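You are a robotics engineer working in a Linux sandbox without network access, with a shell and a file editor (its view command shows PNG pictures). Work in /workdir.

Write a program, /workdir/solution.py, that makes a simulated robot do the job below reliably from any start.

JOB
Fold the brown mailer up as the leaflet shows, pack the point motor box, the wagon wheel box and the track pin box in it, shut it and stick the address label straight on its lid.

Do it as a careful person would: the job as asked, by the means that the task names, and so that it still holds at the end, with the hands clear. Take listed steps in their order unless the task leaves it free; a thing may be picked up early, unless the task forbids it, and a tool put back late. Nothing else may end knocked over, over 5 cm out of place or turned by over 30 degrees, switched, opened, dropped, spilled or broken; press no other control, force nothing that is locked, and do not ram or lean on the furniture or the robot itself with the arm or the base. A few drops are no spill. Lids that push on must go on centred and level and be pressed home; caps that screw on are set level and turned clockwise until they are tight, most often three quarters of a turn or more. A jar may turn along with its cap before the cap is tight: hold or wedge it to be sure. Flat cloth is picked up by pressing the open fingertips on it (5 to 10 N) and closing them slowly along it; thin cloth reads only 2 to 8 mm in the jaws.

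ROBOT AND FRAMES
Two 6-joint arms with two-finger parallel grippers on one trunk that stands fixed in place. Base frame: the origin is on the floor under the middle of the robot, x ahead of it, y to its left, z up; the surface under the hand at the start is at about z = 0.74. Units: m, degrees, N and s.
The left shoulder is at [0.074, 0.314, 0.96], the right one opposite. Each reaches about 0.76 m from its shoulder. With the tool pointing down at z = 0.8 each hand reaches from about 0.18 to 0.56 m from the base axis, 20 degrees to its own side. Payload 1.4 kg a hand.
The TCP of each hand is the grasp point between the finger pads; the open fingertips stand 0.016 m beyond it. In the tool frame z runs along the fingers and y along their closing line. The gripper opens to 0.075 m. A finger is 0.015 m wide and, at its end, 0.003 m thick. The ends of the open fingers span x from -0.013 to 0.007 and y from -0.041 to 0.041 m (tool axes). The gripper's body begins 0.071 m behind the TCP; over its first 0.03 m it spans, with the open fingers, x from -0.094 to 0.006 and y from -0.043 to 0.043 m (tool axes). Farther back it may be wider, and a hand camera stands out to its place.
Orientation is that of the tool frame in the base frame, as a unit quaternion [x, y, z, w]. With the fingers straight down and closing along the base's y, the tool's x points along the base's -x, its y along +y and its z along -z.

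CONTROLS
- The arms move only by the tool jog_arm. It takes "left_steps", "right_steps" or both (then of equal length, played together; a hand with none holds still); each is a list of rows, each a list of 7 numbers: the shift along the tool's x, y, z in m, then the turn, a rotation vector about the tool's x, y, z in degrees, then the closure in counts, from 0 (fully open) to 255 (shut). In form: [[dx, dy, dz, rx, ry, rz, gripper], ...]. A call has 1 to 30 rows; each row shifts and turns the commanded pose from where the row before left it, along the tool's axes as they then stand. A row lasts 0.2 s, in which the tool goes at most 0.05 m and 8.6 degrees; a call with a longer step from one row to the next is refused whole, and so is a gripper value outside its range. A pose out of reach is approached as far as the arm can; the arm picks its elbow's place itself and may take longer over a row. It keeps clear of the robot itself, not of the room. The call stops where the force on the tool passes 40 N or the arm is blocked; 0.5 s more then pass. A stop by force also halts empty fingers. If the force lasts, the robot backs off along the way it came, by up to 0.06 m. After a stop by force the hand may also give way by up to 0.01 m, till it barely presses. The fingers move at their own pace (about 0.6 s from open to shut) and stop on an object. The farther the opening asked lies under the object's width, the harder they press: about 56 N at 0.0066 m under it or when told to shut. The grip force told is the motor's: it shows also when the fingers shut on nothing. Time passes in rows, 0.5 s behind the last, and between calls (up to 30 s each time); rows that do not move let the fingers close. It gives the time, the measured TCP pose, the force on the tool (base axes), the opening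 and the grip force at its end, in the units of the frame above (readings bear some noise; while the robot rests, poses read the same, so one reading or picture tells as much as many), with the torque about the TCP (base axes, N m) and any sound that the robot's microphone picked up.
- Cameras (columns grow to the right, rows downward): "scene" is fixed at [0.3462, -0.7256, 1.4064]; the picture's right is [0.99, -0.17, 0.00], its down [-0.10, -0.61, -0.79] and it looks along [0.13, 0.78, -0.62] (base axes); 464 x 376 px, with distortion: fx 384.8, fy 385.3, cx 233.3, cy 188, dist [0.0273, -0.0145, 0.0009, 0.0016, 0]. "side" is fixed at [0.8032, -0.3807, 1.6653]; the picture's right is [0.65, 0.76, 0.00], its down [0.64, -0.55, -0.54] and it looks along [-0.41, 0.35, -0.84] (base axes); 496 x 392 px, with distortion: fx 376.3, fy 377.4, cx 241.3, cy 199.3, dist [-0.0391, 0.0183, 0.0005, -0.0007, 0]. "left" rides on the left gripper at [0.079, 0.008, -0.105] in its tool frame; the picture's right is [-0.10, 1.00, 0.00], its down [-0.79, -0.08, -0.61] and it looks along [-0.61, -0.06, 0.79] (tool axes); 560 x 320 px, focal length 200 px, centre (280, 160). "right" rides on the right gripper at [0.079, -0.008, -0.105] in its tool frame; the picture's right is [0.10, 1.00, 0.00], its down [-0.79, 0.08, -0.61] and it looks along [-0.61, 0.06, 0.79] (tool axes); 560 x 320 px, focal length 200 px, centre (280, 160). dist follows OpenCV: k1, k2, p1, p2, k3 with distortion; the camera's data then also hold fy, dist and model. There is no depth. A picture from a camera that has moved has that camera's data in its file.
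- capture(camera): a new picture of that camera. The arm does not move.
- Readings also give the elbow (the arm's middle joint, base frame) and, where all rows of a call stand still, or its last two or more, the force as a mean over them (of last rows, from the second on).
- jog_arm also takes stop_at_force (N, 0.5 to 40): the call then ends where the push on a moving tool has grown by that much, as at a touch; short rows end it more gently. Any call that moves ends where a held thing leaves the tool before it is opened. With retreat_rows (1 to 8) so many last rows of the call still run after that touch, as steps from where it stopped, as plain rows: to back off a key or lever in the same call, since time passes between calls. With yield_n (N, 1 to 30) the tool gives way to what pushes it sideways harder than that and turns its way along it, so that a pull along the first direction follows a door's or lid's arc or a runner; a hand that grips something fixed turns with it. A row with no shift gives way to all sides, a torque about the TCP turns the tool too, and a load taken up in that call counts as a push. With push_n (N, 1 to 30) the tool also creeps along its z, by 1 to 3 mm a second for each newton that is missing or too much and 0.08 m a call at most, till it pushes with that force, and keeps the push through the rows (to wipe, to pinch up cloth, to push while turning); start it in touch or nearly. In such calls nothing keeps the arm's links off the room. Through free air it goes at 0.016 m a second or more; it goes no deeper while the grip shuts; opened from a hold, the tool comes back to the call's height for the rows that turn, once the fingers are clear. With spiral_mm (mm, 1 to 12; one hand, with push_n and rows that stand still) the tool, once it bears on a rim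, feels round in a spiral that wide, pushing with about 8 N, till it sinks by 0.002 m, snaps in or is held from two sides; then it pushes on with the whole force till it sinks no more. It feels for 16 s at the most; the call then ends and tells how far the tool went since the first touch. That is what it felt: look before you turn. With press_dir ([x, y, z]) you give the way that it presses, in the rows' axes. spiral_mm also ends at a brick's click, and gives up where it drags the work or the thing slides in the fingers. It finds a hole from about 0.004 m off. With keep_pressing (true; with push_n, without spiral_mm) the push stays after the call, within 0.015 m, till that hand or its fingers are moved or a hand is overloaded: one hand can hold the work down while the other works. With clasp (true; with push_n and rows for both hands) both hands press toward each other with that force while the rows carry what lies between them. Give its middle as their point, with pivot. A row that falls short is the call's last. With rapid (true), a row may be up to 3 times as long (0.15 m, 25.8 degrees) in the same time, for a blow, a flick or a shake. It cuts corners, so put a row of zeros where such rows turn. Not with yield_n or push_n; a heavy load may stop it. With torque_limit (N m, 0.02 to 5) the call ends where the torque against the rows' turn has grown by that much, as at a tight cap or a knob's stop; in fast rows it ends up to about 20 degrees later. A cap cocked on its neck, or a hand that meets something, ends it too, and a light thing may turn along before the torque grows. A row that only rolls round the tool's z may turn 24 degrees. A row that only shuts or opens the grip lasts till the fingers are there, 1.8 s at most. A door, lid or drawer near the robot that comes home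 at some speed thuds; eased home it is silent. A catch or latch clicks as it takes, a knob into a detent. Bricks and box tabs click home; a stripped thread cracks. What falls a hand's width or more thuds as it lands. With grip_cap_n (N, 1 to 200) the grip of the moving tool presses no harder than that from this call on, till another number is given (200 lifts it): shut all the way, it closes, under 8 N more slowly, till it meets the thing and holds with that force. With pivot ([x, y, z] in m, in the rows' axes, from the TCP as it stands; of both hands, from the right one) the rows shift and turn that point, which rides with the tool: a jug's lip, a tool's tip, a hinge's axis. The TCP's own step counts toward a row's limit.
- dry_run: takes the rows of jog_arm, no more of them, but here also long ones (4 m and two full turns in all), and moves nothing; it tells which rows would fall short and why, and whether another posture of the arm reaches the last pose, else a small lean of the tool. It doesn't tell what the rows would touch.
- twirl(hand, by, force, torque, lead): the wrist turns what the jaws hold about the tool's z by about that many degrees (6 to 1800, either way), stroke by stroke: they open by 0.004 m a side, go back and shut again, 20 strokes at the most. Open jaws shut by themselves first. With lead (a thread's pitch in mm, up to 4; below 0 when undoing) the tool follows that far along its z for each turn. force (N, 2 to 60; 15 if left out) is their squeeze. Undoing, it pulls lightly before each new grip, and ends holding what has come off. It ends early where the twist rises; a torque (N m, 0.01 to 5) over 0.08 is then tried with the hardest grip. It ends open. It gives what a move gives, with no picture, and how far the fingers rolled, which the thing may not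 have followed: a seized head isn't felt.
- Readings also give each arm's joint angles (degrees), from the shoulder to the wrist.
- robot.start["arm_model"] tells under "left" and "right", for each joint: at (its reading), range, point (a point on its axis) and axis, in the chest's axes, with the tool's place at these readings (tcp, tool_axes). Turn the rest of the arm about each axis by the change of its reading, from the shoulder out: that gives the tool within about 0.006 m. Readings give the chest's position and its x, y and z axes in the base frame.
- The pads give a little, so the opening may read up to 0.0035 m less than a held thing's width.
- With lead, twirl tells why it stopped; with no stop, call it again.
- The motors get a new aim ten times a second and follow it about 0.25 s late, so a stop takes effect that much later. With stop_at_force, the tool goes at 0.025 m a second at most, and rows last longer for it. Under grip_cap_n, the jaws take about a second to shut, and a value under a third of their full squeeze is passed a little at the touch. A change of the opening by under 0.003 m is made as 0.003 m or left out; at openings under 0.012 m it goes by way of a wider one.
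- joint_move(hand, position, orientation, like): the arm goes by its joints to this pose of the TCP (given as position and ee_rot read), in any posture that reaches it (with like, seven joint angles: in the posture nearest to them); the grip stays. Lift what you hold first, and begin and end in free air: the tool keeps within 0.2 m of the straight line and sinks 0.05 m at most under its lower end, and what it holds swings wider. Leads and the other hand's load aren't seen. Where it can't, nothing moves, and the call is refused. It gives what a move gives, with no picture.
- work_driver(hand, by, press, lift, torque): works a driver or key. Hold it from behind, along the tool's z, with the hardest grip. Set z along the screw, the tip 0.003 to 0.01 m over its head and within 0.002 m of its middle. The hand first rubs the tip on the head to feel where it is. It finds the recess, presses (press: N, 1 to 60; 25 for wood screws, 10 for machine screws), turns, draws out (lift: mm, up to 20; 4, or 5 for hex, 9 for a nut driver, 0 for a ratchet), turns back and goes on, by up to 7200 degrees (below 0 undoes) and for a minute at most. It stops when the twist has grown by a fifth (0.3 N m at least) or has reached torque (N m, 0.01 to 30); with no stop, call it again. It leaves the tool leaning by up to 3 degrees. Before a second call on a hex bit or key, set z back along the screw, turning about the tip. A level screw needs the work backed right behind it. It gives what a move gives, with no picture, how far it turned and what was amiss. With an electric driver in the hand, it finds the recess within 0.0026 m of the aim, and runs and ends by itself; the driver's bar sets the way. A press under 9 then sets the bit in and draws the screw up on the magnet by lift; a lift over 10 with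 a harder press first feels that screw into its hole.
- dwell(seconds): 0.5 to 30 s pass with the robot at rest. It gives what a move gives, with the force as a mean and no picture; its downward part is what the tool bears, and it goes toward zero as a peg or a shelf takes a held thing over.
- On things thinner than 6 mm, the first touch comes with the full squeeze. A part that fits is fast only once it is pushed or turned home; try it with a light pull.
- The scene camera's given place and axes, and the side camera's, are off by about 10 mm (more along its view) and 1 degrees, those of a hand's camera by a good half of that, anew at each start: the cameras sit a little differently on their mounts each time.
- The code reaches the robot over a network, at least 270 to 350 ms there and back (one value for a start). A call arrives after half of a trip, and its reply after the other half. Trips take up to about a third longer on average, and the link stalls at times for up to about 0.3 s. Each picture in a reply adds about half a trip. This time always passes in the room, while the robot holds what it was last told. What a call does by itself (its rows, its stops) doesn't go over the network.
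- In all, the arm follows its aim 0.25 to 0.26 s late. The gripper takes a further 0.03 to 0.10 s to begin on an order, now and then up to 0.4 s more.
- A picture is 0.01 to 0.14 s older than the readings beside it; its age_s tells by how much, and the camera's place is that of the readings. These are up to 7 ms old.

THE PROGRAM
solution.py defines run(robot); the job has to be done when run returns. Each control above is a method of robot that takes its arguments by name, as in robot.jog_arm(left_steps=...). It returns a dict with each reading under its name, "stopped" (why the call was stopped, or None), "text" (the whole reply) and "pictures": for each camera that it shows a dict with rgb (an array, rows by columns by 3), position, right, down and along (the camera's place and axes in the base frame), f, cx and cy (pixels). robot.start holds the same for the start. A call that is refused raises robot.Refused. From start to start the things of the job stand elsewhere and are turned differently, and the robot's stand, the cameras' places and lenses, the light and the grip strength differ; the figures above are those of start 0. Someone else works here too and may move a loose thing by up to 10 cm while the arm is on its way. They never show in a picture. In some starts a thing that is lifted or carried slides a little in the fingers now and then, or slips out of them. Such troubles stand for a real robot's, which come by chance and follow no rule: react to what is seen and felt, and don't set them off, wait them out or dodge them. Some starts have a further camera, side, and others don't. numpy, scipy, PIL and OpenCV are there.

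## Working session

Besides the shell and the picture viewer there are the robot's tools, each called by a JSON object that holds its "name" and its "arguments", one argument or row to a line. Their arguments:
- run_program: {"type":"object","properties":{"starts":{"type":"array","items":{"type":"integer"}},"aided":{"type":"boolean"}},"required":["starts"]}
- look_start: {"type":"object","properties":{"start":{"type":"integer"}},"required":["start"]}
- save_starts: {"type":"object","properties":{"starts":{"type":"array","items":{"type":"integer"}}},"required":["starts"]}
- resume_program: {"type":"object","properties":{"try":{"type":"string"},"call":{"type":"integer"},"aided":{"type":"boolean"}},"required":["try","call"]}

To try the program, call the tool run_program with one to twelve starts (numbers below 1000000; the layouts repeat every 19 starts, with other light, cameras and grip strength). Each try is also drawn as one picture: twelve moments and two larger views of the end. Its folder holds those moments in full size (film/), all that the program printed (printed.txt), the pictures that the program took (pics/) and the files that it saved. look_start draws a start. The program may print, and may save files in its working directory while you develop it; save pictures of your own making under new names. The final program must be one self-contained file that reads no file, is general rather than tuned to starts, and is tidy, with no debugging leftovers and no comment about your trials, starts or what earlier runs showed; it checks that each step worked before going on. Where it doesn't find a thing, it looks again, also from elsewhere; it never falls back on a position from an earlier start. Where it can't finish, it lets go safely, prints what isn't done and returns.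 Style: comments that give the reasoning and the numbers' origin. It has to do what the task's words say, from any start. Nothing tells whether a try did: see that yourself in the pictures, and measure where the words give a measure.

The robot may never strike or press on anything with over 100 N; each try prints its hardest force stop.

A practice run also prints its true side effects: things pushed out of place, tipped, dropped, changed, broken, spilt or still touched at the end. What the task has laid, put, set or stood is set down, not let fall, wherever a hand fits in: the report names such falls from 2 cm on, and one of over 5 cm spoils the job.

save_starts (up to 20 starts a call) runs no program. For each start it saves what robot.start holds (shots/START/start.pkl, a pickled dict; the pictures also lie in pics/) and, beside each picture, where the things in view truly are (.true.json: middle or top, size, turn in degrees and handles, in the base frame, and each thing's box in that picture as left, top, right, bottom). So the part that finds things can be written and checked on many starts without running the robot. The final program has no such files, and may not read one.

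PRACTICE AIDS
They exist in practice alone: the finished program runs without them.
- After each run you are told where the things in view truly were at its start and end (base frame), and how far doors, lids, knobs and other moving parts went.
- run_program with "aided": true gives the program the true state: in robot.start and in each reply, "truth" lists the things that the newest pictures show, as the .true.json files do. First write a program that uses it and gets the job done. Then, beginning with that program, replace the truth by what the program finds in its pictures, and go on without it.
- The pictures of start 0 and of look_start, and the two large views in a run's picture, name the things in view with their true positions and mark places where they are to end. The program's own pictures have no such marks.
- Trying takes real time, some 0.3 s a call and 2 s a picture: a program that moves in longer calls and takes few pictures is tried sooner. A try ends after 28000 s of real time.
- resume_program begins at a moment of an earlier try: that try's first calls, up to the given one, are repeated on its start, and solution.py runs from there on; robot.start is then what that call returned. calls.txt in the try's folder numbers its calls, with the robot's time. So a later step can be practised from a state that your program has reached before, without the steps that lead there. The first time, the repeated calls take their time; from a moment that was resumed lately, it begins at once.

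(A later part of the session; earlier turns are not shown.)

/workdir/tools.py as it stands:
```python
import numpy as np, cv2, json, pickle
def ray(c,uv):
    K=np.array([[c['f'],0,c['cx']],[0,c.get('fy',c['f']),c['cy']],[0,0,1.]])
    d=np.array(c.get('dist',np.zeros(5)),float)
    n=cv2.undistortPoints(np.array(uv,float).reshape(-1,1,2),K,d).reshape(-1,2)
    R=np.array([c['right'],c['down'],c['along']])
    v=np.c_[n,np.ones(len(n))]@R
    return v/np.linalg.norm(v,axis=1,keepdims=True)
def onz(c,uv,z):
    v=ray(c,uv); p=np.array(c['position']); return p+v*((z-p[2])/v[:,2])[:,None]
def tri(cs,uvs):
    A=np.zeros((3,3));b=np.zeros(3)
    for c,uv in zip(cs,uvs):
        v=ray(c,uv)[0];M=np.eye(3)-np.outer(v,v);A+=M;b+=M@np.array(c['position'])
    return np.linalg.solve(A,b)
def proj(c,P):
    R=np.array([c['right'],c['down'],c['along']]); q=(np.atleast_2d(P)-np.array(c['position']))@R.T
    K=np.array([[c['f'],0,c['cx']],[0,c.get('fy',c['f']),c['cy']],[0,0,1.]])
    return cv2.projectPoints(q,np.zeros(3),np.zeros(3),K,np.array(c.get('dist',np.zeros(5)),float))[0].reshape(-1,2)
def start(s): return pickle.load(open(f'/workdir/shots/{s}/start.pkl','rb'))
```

{"name": "resume_program", "arguments": {
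  "try": "005_start0",
  "call": 88,
  "aided": true
}}

```text
start 0: the program ran to its end; ended at 218 s after 51 calls; force stops 0; side effects: parcel right side is still touched; picture: runs/008_start0/film.png
truly, at the start (base frame, m): brown mailer middle [0.381, -0.015, 0.741], turned -89.0 degrees; point motor box middle [0.573, 0.393, 0.754], turned -5.0 degrees; brown mailer inside top [0.385, -0.015, 0.743], turned -89.0 degrees; wagon wheel box middle [0.565, 0.311, 0.754], turned -5.0 degrees; track pin box middle [0.557, 0.229, 0.754], turned -5.0 degrees; address label middle [0.507, -0.368, 0.815], turned -97.0 degrees; brown mailer right front ear middle [0.291, -0.131, 0.741], turned to -0.0 degrees (shut 90.0, open 0.0); brown mailer front wall middle [0.288, -0.016, 0.741], turned to 0.0 degrees (shut 90.0, open 0.0); brown mailer right outer wall middle [0.382, -0.145, 0.741], turned to -0.0 degrees (shut 90.0, open 0.0); brown mailer right wall top middle [0.383, -0.185, 0.741], turned to 0.0 degrees (shut 90.0, open 0.0); brown mailer right inner wall middle [0.383, -0.224, 0.741], turned to 0.0 degrees (shut 90.0, open 0.0); brown mailer right back ear middle [0.474, -0.13, 0.741], turned to 0.0 degrees (shut 90.0, open 0.0); brown mailer back wall middle [0.474, -0.014, 0.741], turned to -0.0 degrees (shut 90.0, open 0.0); brown mailer left front ear middle [0.288, 0.099, 0.741], turned to -0.0 degrees (shut 90.0, open 0.0); brown mailer left outer wall middle [0.38, 0.115, 0.741], turned to -0.0 degrees (shut 90.0, open 0.0); brown mailer left back ear middle [0.472, 0.101, 0.741], turned to 0.0 degrees (shut 90.0, open 0.0)
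truly, at the end (base frame, m): brown mailer middle [0.383, -0.013, 0.741], turned -90.0 degrees; point motor box middle [0.573, 0.393, 0.754], turned -5.0 degrees; brown mailer inside top [0.387, -0.013, 0.743], turned -90.0 degrees; wagon wheel box middle [0.565, 0.311, 0.754], turned -5.0 degrees; track pin box middle [0.557, 0.229, 0.754], turned -5.0 degrees; address label middle [0.507, -0.368, 0.815], turned -97.0 degrees; brown mailer right outer wall middle [0.383, -0.143, 0.741], turned to -0.0 degrees (shut 90.0, open 0.0); brown mailer right wall top middle [0.383, -0.183, 0.741], turned to 0.3 degrees (shut 90.0, open 0.0); brown mailer front wall middle [0.29, -0.013, 0.742], turned to 1.0 degrees (shut 90.0, open 0.0); brown mailer right back ear middle [0.475, -0.128, 0.742], turned to 0.5 degrees (shut 90.0, open 0.0); brown mailer right inner wall middle [0.383, -0.222, 0.742], turned to -0.0 degrees (shut 90.0, open 0.0); brown mailer left front ear middle [0.291, 0.102, 0.742], turned to 0.0 degrees (shut 90.0, open 0.0); brown mailer right front ear middle [0.291, -0.129, 0.742], turned to 0.4 degrees (shut 90.0, open 0.0); brown mailer back wall middle [0.476, -0.013, 0.741], turned to 0.0 degrees (shut 90.0, open 0.0); brown mailer left outer wall middle [0.383, 0.117, 0.742], turned to 0.0 degrees (shut 90.0, open 0.0); brown mailer right lid wing middle [0.567, -0.122, 0.742], turned to 0.5 degrees (shut 90.0, open 0.0)
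truly, parts that move: brown mailer right front ear turns from 90 (shut) to 0 (open) degrees: -0 at the start, -0 to 0.4 on the way, 0.4 at the end; brown mailer front wall turns from 90 (shut) to 0 (open) degrees: 0 at the start, 0 to 1.1 on the way, 1 at the end; brown mailer right outer wall turns from 90 (shut) to 0 (open) degrees: -0 at the start, -0 to -0 on the way, -0 at the end; brown mailer right wall top turns from 90 (shut) to 0 (open) degrees: 0 at the start, 0 to 0.3 on the way, 0.3 at the end; brown mailer right inner wall turns from 90 (shut) to 0 (open) degrees: 0 at the start, 0 to 0 on the way, -0 at the end; brown mailer right back ear turns from 90 (shut) to 0 (open) degrees: 0 at the start, 0 to 0.6 on the way, 0.5 at the end; brown mailer back wall turns from 90 (shut) to 0 (open) degrees: -0 at the start, -0 to -0 on the way, 0 at the end; brown mailer left front ear turns from 90 (shut) to 0 (open) degrees: -0 at the start, -0 to -0 on the way, 0 at the end
```

```bash
cd /workdir; grep -v '^\[' v/log.txt
```

```text
hold [  20.2 -123.7    3.3] [-1.1 -5.4 15. ] M=[381, -15, 741],1,t0
in [-135.4   46.2   -0. ] [-5.1 -0.6  8. ] M=[381, -15, 741],1,t0
10 [-124.5   46.1   11.7] [ 0.1 -0.8 -0.9] Fwall=1 M=[383, -14, 741],0,t0
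30 [-114.    45.7   32.1] [ 0.9 -0.4  0.1] Fwall=1 M=[383, -14, 741],0,t0
45 [-95.5  45.3  39.8] [0.1 0.3 0.8] Fwall=1 M=[383, -14, 741],0,t0
off [-113.    45.9   15.8] [0.5 1.5 0.7] Fwall=1 M=[383, -14, 741],0,t0
70 [-113.    45.8   15.7] [-0.1  0.4  0.4] Fwall=1 M=[383, -14, 741],0,t0
  off [-113.    45.8   15.7] [-0.9  1.   1.1] Fwall=1 M=[383, -14, 741],0,t0
90 [-113.    45.8   15.7] [0.2 0.3 0.4] Fwall=1 M=[383, -14, 741],0,t0
  off [-113.    45.8   15.6] [ 0.  -0.7  0.6] Fwall=1 M=[383, -14, 741],0,t0
110 [-113.    45.8   15.6] [0.1 0.4 0.4] Fwall=1 M=[383, -14, 741],0,t0
  off [-124.4   47.    19.4] [ 0.7 -0.8 -1.5] Fwall=1 M=[383, -14, 741],0,t0
130 [-0.9 44.5 28.2] [-0.7  0.6  0.5] Fwall=1 M=[383, -14, 741],0,t0
  off [-124.5   44.4   18. ] [ 0.1 -1.3  0. ] Fwall=1 M=[383, -14, 741],0,t0
150 [11.6 46.2 14.2] [-0.7  0.7  0.6] Fwall=1 M=[383, -14, 741],0,t0
  off [-124.4   44.6   18.4] [ 0.2 -0.7  0.4] Fwall=1 M=[383, -14, 741],0,t0
wait [-124.6   45.8   18.7] [ 0.1 -0.4 -0.4] Fwall=1 M=[383, -13, 741],0,t0
```

View /workdir/v/sheet.png

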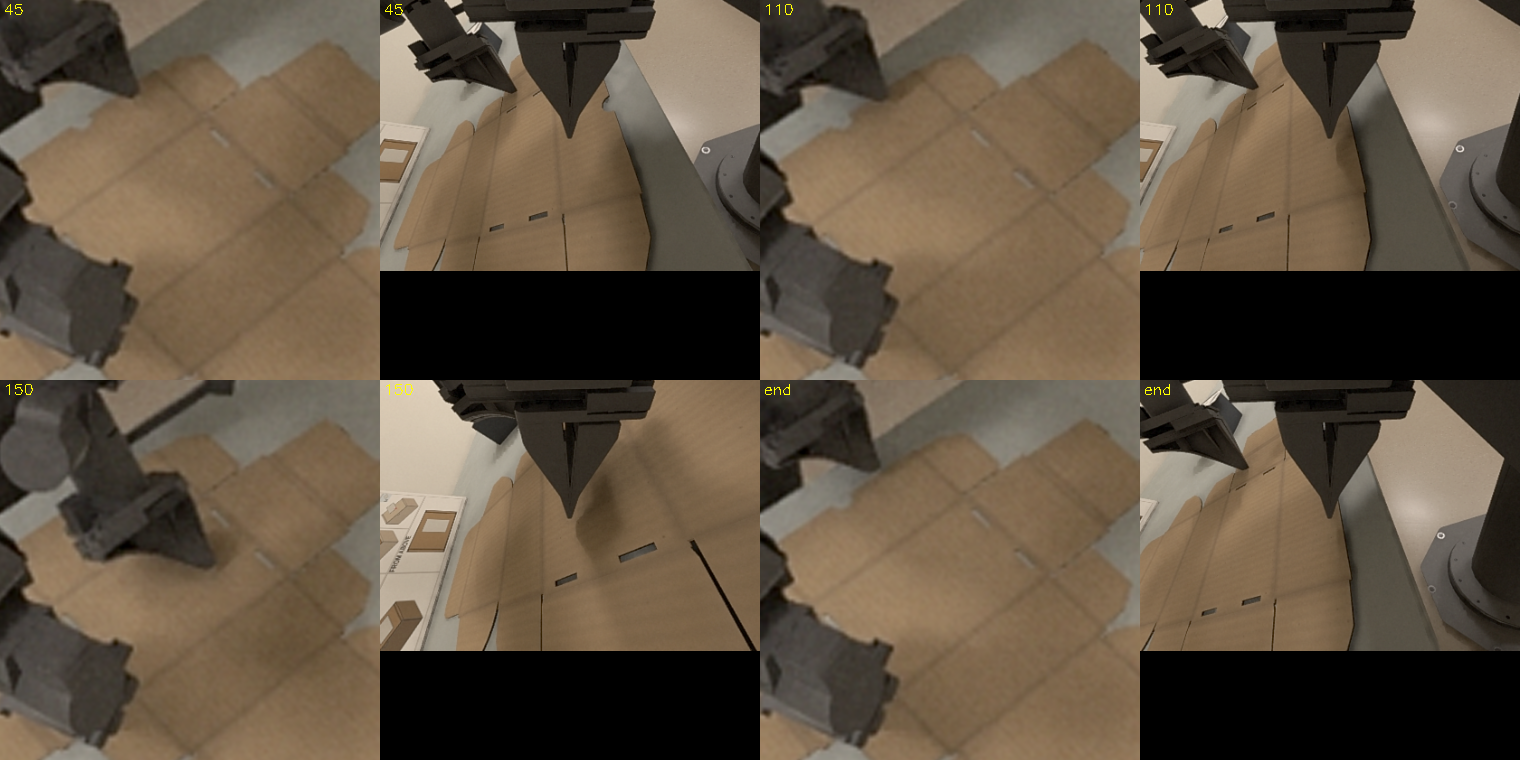

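```bash
cd /workdir; python3 -c "
import pickle
L=pickle.load(open('runs/008_start0/log.pkl','rb'))
known=set(L[0][2])
for i,(n,k,r) in enumerate(L):
    ex={a:b for a,b in r.items() if a not in known and 'mean force' not in a and 'allow a turn' not in a}
    lines=[l for l in r['text'].split('\n') if not l.startswith(('left_','right_','t:','chest','left joints','right joints'))]
    if n=='jog_arm' and (ex or lines): print(i,len(list(k.values())[0]),ex,[l[:200] for l in lines],r['left_joint angles'])
" | head -12 | cut -c1-500
python3 -c "
from tools import *
P=start(0)['pictures']
print(onz(P['side'],np.array([[40,488],[160,660],[897,212],[730,120]])/3,0.89))
for z in (0.87,0.88,0.89,0.90): print(z,onz(P['side'],np.array([[160,660],[897,212]])/3,z).round(3).tolist(), onz(P['scene'],np.array([[345,320]])/3,z).round(3))
"
```

```text
17 4 {'left hand out of reach, approached as far as the arm can': "row 3 (row 3: the arm would meet the robot's body; short by 0.016 m and 0.0 degrees)"} ["left hand out of reach, approached as far as the arm can: row 3 (row 3: the arm would meet the robot's body; short by 0.016 m and 0.0 degrees)"] [72.3, 33.8, 0.0, 121.6, 12.3, 122.6, -22.6]
19 10 {'left hand out of reach, approached as far as the arm can': "row 1 (row 1: the arm would meet the robot's body; short by 0.004 m and 0.0 degrees)"} ["left hand out of reach, approached as far as the arm can: row 1 (row 1: the arm would meet the robot's body; short by 0.004 m and 0.0 degrees)"] [72.3, 33.8, 0.0, 121.6, 12.3, 122.6, -22.6]
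22 8 {'left hand out of reach, approached as far as the arm can': "row 2 (row 2: the arm would meet the robot's body; short by 0.01 m and 0.0 degrees)"} ["left hand out of reach, approached as far as the arm can: row 2 (row 2: the arm would meet the robot's body; short by 0.01 m and 0.0 degrees)"] [72.3, 33.8, 0.0, 121.6, 12.3, 122.6, -22.6]
24 12 {'left hand out of reach, approached as far as the arm can': "row 1 (row 1: the arm would meet the robot's body; short by 0.004 m and 0.0 degrees)"} ["left hand out of reach, approached as far as the arm can: row 1 (row 1: the arm would meet the robot's body; short by 0.004 m and 0.0 degrees)"] [72.3, 33.8, 0.0, 121.6, 12.3, 122.6, -22.6]
27 10 {'left hand out of reach, approached as far as the arm can': "row 2 (row 2: the arm would meet the robot's body; short by 0.01 m and 0.0 degrees)"} ["left hand out of reach, approached as far as the arm can: row 2 (row 2: the arm would meet the robot's body; short by 0.01 m and 0.0 degrees)"] [72.3, 33.8, 0.0, 121.6, 12.3, 122.6, -22.6]
29 14 {'left hand out of reach, approached as far as the arm can': "row 1 (row 1: the arm would meet the robot's body; short by 0.005 m and 0.0 degrees)"} ["left hand out of reach, approached as far as the arm can: row 1 (row 1: the arm would meet the robot's body; short by 0.005 m and 0.0 degrees)"] [72.3, 33.8, 0.0, 121.6, 12.3, 122.6, -22.6]
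34 12 {'left hand out of reach, approached as far as the arm can': "row 3 (row 3: the arm would meet the robot's body; short by 0.007 m and 0.0 degrees)"} ["left hand out of reach, approached as far as the arm can: row 3 (row 3: the arm would meet the robot's body; short by 0.007 m and 0.0 degrees)"] [72.3, 32.1, 0.0, 120.8, 16.7, 118.7, -21.9]
[[-0.0468006  -0.44600923  0.89      ]
 [ 0.18358773 -0.44042721  0.89      ]
 [ 0.18237637  0.38377651  0.89      ]
 [-0.04951294  0.35233019  0.89      ]]
0.87 [[0.168, -0.442, 0.87], [0.166, 0.403, 0.87]] [[0.166 0.415 0.87 ]]
0.88 [[0.176, -0.441, 0.88], [0.174, 0.394, 0.88]] [[0.169 0.394 0.88 ]]
0.89 [[0.184, -0.44, 0.89], [0.182, 0.384, 0.89]] [[0.173 0.373 0.89 ]]
0.9 [[0.192, -0.44, 0.9], [0.19, 0.374, 0.9]] [[0.176 0.351 0.9  ]]
```

```bash
cd /workdir; ls; wc -l src/*.py dev.py; cat src/a_geom.py
```

```text
__pycache__
cal0.pkl
dev.py
fing.py
flat.py
kin.py
pics
runs
shots
solution.py
src
start0
t1.py
t2.py
t3.py
t4.py
t5.py
t6.py
t7.py
tools.py
v
  144 src/a_geom.py
  271 src/b_arm.py
   53 src/c_mailer.py
  247 src/d_see.py
   59 dev.py
  774 total
import cv2
import numpy as np
from scipy.spatial.transform import Rotation

# Lengths are in mm and angles in degrees unless a name says otherwise; poses are 4 x 4 matrices.
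TABLE = 740.0                       # height of the table top, from the task
HANDS = ("left", "right")
SIDE = {"left": 1, "right": -1}     # sign of y on each hand's own side
UP = np.array([0.0, 0.0, 1.0])


class Trouble(Exception):
    """A step did not work and cannot be put right."""


# ---------------------------------------------------------------- poses

def unit(v):
    v = np.asarray(v, float)
    return v / np.maximum(np.linalg.norm(v, axis=-1, keepdims=True), 1e-12)


def turn(vector):
    """Rotation matrix of a rotation vector in degrees."""
    return cv2.Rodrigues(np.radians(np.asarray(vector, float)))[0]


def turn_of(R):
    """Rotation vector, in degrees, of a rotation matrix."""
    return Rotation.from_matrix(R[:3, :3]).as_rotvec(degrees=True)


def pose(p=(0, 0, 0), R=np.eye(3)):
    T = np.eye(4)
    T[:3, :3], T[:3, 3] = R, p
    return T


def shift(x):
    """Pose of three shifts and a rotation vector."""
    return pose(x[:3], turn(x[3:6]))


def about(point, axis, angle):
    R = turn(np.multiply(axis, angle))
    return pose(point - R @ point, R)


def inverse(T):
    return pose(-T[:3, :3].T @ T[:3, 3], T[:3, :3].T)


def carry(T, points):
    return np.asarray(points, float) @ T[:3, :3].T + T[:3, 3]


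def gap(A, B):
    """Shift and turn (outer axes) that lead from pose A to pose B."""
    return np.r_[B[:3, 3] - A[:3, 3], turn_of(B[:3, :3] @ A[:3, :3].T)]


def between(A, B, t):
    d = gap(A, B) * t
    return pose(A[:3, 3] + d[:3], turn(d[3:]) @ A[:3, :3])


def level(x, y, yaw, z=TABLE):
    return pose((x, y, z), turn((0, 0, yaw)))


def yaw_of(T):
    return np.degrees(np.arctan2(T[1, 0], T[0, 0]))


def wrap(angle, period=360.0):
    return (angle + period / 2) % period - period / 2


def sind(a):
    return np.sin(np.radians(a))


def cosd(a):
    return np.cos(np.radians(a))


def slopes(f, x, step=0.02):
    """Value and Jacobian of f at x, by forward differences."""
    y = f(x)
    return y, np.stack([(f(x + step * e) - y) / step for e in np.eye(len(x))], -1)


# ---------------------------------------------------------------- cameras

class View:
    """One picture with its lens and the camera's pose (x right, y down, z along)."""

    def __init__(self, picture):
        self.rgb = np.asarray(picture["rgb"], np.uint8)
        axes = np.array([picture["right"], picture["down"], picture["along"]], float).T
        self.told = pose(np.multiply(picture["position"], 1000), Rotation.from_matrix(axes).as_matrix())
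        self.pose = self.told
        self.f = np.array([picture["f"], picture.get("fy", picture["f"])], float)
        self.centre = np.array([picture["cx"], picture["cy"]], float)
        self.dist = np.asarray(picture.get("dist", np.zeros(5)), float)
        self.smooth = cv2.GaussianBlur(self.rgb.astype(np.float32), (0, 0), 0.7)
        self.hidden = np.zeros(self.rgb.shape[:2], np.uint8)   # pixels that the robot covers
        self.hand = None

    def pixels(self, points, camera=None):
        q = carry(inverse(self.pose if camera is None else camera), points)
        n = q[..., :2] / np.maximum(q[..., 2:], 1.0)
        if self.dist.any():
            k1, k2, p1, p2, k3 = self.dist[:5]
            x, y = n[..., 0], n[..., 1]
            r2 = np.minimum(x * x + y * y, 1.5)    # the polynomial folds back far outside the picture
            k = 1 + r2 * (k1 + r2 * (k2 + r2 * k3))
            n = np.stack([x * k + 2 * p1 * x * y + p2 * (r2 + 2 * x * x),
                          y * k + p1 * (r2 + 2 * y * y) + 2 * p2 * x * y], -1)
        return n * self.f + self.centre

    def depth(self, points):
        return (np.asarray(points, float) - self.pose[:3, 3]) @ self.pose[:3, 2]

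    def on_plane(self, pixels, z):
        K = np.array([[self.f[0], 0, self.centre[0]], [0, self.f[1], self.centre[1]], [0, 0, 1]])
        n = cv2.undistortPoints(np.asarray(pixels, float).reshape(-1, 1, 2), K, self.dist).reshape(-1, 2)
        rays = np.c_[n, np.ones(len(n))] @ self.pose[:3, :3].T
        return self.pose[:3, 3] + rays * ((z - self.pose[2, 3]) / np.minimum(rays[:, 2:], -1e-3))

    def sample(self, uv, image=None):
        uv = np.clip(uv, -1e4, 1e4).astype(np.float32)
        flat = uv.reshape(-1, uv.shape[-2], 2)
        image = self.smooth if image is None else image
        out = cv2.remap(image, flat[..., 0], flat[..., 1], cv2.INTER_LINEAR, borderMode=cv2.BORDER_REPLICATE)
        return out.reshape(uv.shape[:-1] + image.shape[2:])

    def shows(self, uv, margin=2):
        """Which of these pixels lie in the picture and are not covered by the robot."""
        h, w = self.hidden.shape
        inside = (uv[..., 0] > margin) & (uv[..., 0] < w - 1 - margin)
        inside &= (uv[..., 1] > margin) & (uv[..., 1] < h - 1 - margin)
        ij = np.clip(np.round(uv), 0, [w - 1, h - 1]).astype(int)
        return inside & (self.hidden[ij[..., 1], ij[..., 0]] == 0)
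```

```bash
cd /workdir; cat src/b_arm.py
```

```text
# ---------------------------------------------------------------- the arms

JOINTS = [0, 1, 3, 4, 5, 6]         # the third of the seven readings is no joint
TIP = np.array([3.0, 0.0, 16.0])    # middle of the shut fingertips' end, in the tool frame
OPEN = 75.0

# A finger as its own camera sees it (x, thickness, z): tip, kink and shoulder on the straight
# edge that faces the camera, then two points of the sloping edge behind.
FINGER = np.array([[7.7, 1.6, 10.6], [7.7, 6.3, -15.5], [7.6, 23.9, -57.5], [-1.7, -1.1, 13.6], [-36.8, 0.4, -26.1]])

# What the readings leave out, six numbers each: joint offsets, sag per N m of weight, shift and
# turn of the arm's foot, shift and turn of the camera's mount. The spreads follow the task's text.
ERROR_SPREAD = np.array([1.5, 1.5, 1.5, 1.5, 1.5, 1.5, 0.01, 0.1, 0.2, 1.0, 1.0, 1.0,
                         4, 4, 4, 1, 1, 1, 5, 5, 5, 0.5, 0.5, 0.5])


def block(x, y, z):
    return np.array([(a, b, c) for a in x for b in y for c in z], float)


def hand_parts(opening):
    """The hand as convex pieces in the tool frame: fingers, body, motor, camera stalk, camera."""
    parts = []
    for s in (1, -1):
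        end = [(8, 0, 16), (-2, 0, 16), (8, 2, 16), (-2, 2, 16)]
        kink = [(8, 0, -13), (-27, 0, -13), (8, 6.5, -13), (-27, 4, -13)]
        root = [(8, 0, -56), (-66, 0, -56), (8, 24, -56), (-66, 20, -56)]
        foot = [(8, 0, -72), (-92, 0, -72), (8, 25, -72), (-92, 25, -72)]
        for a, b in ((end, kink), (kink, root), (root, foot)):
            parts.append((np.array(a + b, float) + (0, opening / 2, 0)) * (1, s, 1))
    ring = [(-44 + 30 * cosd(a), 30 * sind(a), z) for a in range(0, 360, 45) for z in (-101, -200)]
    return parts + [block((-94, 8), (-45, 45), (-101, -66)), np.array(ring),
                    block((-20, 85), (-6, 6), (-122, -108)), block((70, 102), (-20, 20), (-130, -98))]


class Arm:
    """One arm: its kinematics as read, and the errors that turn a reading into the true pose."""

    def __init__(self, name, start):
        self.name, self.side = name, SIDE[name]
        model, chest = start["arm_model"][name], np.array(start["chest position"]) * 1000
        self.axes = unit(np.array(model["axis"])[JOINTS])
        self.points = np.array(model["point"])[JOINTS] * 1000 + chest
        self.at = np.array(model["at"], float)[JOINTS]
        self.limits = np.array(model["range"], float)[JOINTS]
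        tool_axes = Rotation.from_matrix(np.array(model["tool_axes"]).T).as_matrix()
        self.tool = pose(np.array(model["tcp"]) * 1000 + chest, tool_axes)
        self.lens = inverse(self.tool) @ View(start["pictures"][name]).told
        self.errors = np.zeros(24)
        self.take(start)
        self.command, self.aim_q = self.read, self.q
        self.grip = self.opening

    def take(self, reply):
        """Note the readings of a reply."""
        n = self.name
        self.q = np.array(reply[n + "_joint angles"], float)[JOINTS]
        self.read = pose(np.array(reply[n + "_position"]) * 1000, self.chain(self.q)[0][:3, :3])
        self.force = np.array(reply.get(n + "_mean force", reply[n + "_ft_force"]), float)
        self.opening = reply[n + "_gripper_width"] * 1000

    def chain(self, q):
        """Tool pose, joint axes and points on them at the joint angles q."""
        T, axes, points = np.eye(4), [], []
        for axis, point, angle in zip(self.axes, self.points, q - self.at):
            axes.append(T[:3, :3] @ axis)
            points.append(carry(T, point))
            T = T @ about(point, axis, angle)
        return T @ self.tool, np.array(axes), np.array(points)

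    def weight(self, q):
        """Torque of the links' weight on each joint, with rough masses for an arm of this size."""
        T, axes, at = self.chain(q)
        middles = np.array([at[0], (at[1] + at[2]) / 2, (at[2] + at[3]) / 2, at[4], at[5], carry(T, (-35, 0, -110))])
        newtons = np.triu(np.tile([0, 14.0, 10.0, 4.5, 4.0, 7.0], (6, 1)))
        levers = (newtons @ middles - newtons.sum(1)[:, None] * at) / 1000
        return (np.cross(levers, -UP) * axes).sum(1)

    def true(self, q, errors=None, weight=None):
        e = self.errors if errors is None else errors
        weight = self.weight(q) if weight is None else weight
        foot = pose(self.points[0]) @ shift(e[12:18]) @ pose(-self.points[0])
        return foot @ self.chain(q + e[:6] + e[6:12] * weight)[0]

    def mount(self, errors=None):
        e = self.errors if errors is None else errors
        return pose(self.lens[:3, 3] + e[18:21], turn(e[21:24]) @ self.lens[:3, :3])

    def now(self):
        """True tool pose; the position reading is finer than the joint readings, so it is kept."""
        T = self.true(self.q)
        T[:3, 3] += self.read[:3, 3] - self.chain(self.q)[0][:3, 3]
        return T

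    def solve(self, target, q):
        """Joint readings that bring the tool truly to the target, and what is then still amiss (mm)."""
        q, scale = np.array(q, float), np.r_[1, 1, 1, 3, 3, 3]   # a degree counts like 3 mm
        for _ in range(40):
            miss = gap(self.true(q), target) * scale
            if miss @ miss < 0.003:
                break
            T, axes, at = self.chain(q)
            J = np.r_[np.cross(axes, T[:3, 3] - at).T * np.pi / 180, 3 * axes.T]
            free = np.ones(6, bool)
            for _ in range(2):      # a joint at its end drops out, the others make up for it
                step = np.linalg.solve((J * free).T @ (J * free) + 0.003 * np.eye(6), (J * free).T @ miss)
                free &= (q + step > self.low() - 1e-6) | (q > self.low() + 0.01)
                free &= (q + step < self.high() + 1e-6) | (q < self.high() - 0.01)
            before, q = q, np.clip(q + step * min(1, 25 / max(abs(step).max(), 1e-9)), self.low(), self.high())
            if abs(q - before).max() < 0.003:
                break
        return q, np.linalg.norm(miss)

    def low(self):
        return np.maximum(self.limits[:, 0] + 1.5, [-180, -90, 22, -90, 0, -180])   # the elbow is straight at 14

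    def high(self):
        return self.limits[:, 1] - 1.5

    def reach(self, target):
        """Like solve, from a seed that faces the target."""
        way = target[:2, 3] - self.points[0, :2]
        first = -self.side * np.degrees(np.arctan2(way[1], way[0]))
        return min((self.solve(target, [first, 40, 70, 55, 90, roll]) for roll in (-60, 60)), key=lambda r: r[1])

    def shape(self, q=None, opening=None):
        """The whole arm as convex pieces in the base frame."""
        q = self.q if q is None else q
        T, _, at = self.chain(q)
        true = self.true(q)
        parts = [carry(true, p) for p in hand_parts(self.opening if opening is None else opening)]
        ball = np.r_[np.eye(3), -np.eye(3), block((-.58, .58), (-.58, .58), (-.58, .58))]
        wrist = carry(T, (-44, 0, -167))
        for a, b, radius in ((at[0], at[1], 55), (at[1], at[2], 50), (at[2], at[3], 62), (at[3], at[4], 48), (at[4], wrist, 48)):
            parts.append(np.r_[a + radius * ball, b + radius * ball] + true[:3, 3] - T[:3, 3])
        return parts


def tool(point, lean=(0, 0), facing=0.0, on=TIP):
    """Tool pose with its point `on` at `point`.

    The fingers hang down with the camera behind them, are turned by `facing` about the vertical,
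    and then leant so that they point toward the level vector `lean` by as many degrees as it is long.
    """
    R = turn((lean[1], -lean[0], 0)) @ turn((0, 0, facing)) @ np.diag([-1.0, 1.0, -1.0])
    return pose(np.asarray(point, float) - R @ np.asarray(on, float), R)


class Rig:
    """Moves the hands through true poses and takes pictures."""

    def __init__(self, robot):
        self.robot = robot
        self.arms = {h: Arm(h, robot.start) for h in HANDS}
        self.fixed = {c: np.zeros(6) for c in ("scene", "side") if c in robot.start["pictures"]}
        self.reply = robot.start

    def note(self, reply):
        self.reply = reply
        for arm in self.arms.values():
            arm.take(reply)
        return reply

    def look(self, camera):
        view = View(self.robot.capture(camera=camera)["pictures"][camera])
        view.name = camera
        if camera in self.arms:
            arm = self.arms[camera]
            view.hand, view.q, view.opening = camera, arm.q, arm.opening
            view.pose = arm.now() @ arm.mount()
        else:
            view.pose = view.told @ shift(self.fixed[camera])
        for arm in self.arms.values():
            for part in arm.shape()[:8 if arm.name == camera else None]:
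                cover(view, part)
        view.hidden = cv2.dilate(view.hidden, np.ones((7, 7), np.uint8))
        return view

    def play(self, paths, **options):
        """Run paths of (joint readings, opening), one entry a row; returns why it stopped, if it did."""
        count = max(len(p) for p in paths.values())
        for first in range(0, count, 30):
            rows, ends = {}, {}
            for hand, path in paths.items():
                arm, rows[hand + "_steps"] = self.arms[hand], []
                at = arm.command
                for i in range(first, min(first + 30, count)):
                    q, opening = path[min(i, len(path) - 1)]
                    to = arm.chain(q)[0]
                    step = inverse(at) @ to
                    counts = round(255 * (1 - np.clip(opening / OPEN, 0, 1)))
                    rows[hand + "_steps"].append([*map(float, step[:3, 3] / 1000), *map(float, turn_of(step)), int(counts)])
                    at = to
                ends[hand] = at, q, opening
            stopped = self.note(self.robot.jog_arm(**rows, **options))["stopped"]
            for hand, end in ends.items():
                arm = self.arms[hand]
                arm.command, arm.aim_q, arm.grip = (arm.read, arm.q, end[2]) if stopped else end
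            if stopped:
                return stopped
        return None

    def plan(self, hand, keys, speed=120.0, spin=36.0, on=TIP, slack=6.0):
        """Rows that lead the point `on` in straight lines through the keys: poses or (pose, opening)."""
        arm = self.arms[hand]
        q, opening, at = arm.aim_q, arm.grip, arm.true(arm.aim_q) @ pose(on)
        path = []
        for key in keys:
            target, wanted = key if isinstance(key, tuple) else (key, opening)
            target = target @ pose(on)
            d = gap(at, target)
            count = int(np.ceil(max(np.linalg.norm(d[:3]) / min(speed, 200), np.linalg.norm(d[3:]) / spin, 0.01) * 5 - 0.01))
            for i in range(1, count + 1):
                q, miss = arm.solve(between(at, target, i / count) @ pose(-on), q)
                path.append((q, opening + (wanted - opening) * i / count))
            if miss > slack:
                raise Trouble(f"the {hand} hand cannot reach {np.round(target[:3, 3])}, by {miss:.0f} mm")
            at, opening = target, wanted
        return self.thin(arm, path)

    @staticmethod
    def thin(arm, path):
        """Split rows that exceed the allowed 50 mm or 8.6 degrees, or swing a joint by over 12 degrees."""
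        out, at, q0 = [], arm.command, arm.aim_q
        for q, opening in path:
            to = arm.chain(q)[0]
            d = gap(at, to)
            count = int(np.ceil(max(np.linalg.norm(d[:3]) / 44, np.linalg.norm(d[3:]) / 7.8, abs(q - q0).max() / 12, 0.1)))
            out += [(q0 + (q - q0) * i / count, opening) for i in range(1, count + 1)]
            at, q0 = to, q
        return out

    def go(self, hand, *keys, speed=120.0, on=TIP, slack=6.0, **options):
        return self.play({hand: self.plan(hand, keys, speed, on=on, slack=slack)}, **options)

    def swing(self, hand, target, opening=None):
        """Go through free air by even joint motion, which meets no joint's end on the way."""
        arm = self.arms[hand]
        q, miss = arm.reach(target)
        if miss > 25:
            raise Trouble(f"the {hand} hand cannot reach {np.round(target[:3, 3])}, by {miss:.0f} mm")
        steps = [(arm.aim_q + (q - arm.aim_q) * t, arm.grip if opening is None else opening) for t in (0.5, 1.0)]
        return self.play({hand: self.thin(arm, steps)})

    def settle(self, hand, within=0.8, tries=3):
        """In free air, take out what the joints' friction has left between command and reading."""
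        arm = self.arms[hand]
        wanted, q = arm.chain(arm.aim_q)[0], arm.aim_q
        for _ in range(tries):
            miss = gap(arm.read @ pose(TIP), wanted @ pose(TIP))
            if np.linalg.norm(miss[:3]) < within and np.linalg.norm(miss[3:]) < 1:
                break
            arm.command, arm.aim_q = arm.read, arm.q
            self.play({hand: self.thin(arm, [(q, arm.grip)])})

    def grasp(self, hand, opening, **options):
        arm = self.arms[hand]
        return self.play({hand: [(arm.aim_q, opening)]}, **options)


def cover(view, part):
    """Mark the pixels that a convex piece covers; what lies behind the lens is cut off first."""
    depth = view.depth(part) - 5
    ahead, behind = part[depth > 0], part[depth <= 0]
    if len(ahead):
        t = (depth[depth > 0][:, None] / (depth[depth > 0][:, None] - depth[depth <= 0][None]))[..., None]
        cut = (ahead[:, None] + t * (behind[None] - ahead[:, None])).reshape(-1, 3)
        uv = np.clip(view.pixels(np.r_[ahead, cut]), -2e4, 2e4)
        cv2.fillConvexPoly(view.hidden, cv2.convexHull(np.round(uv).astype(np.int32)), 1)
```

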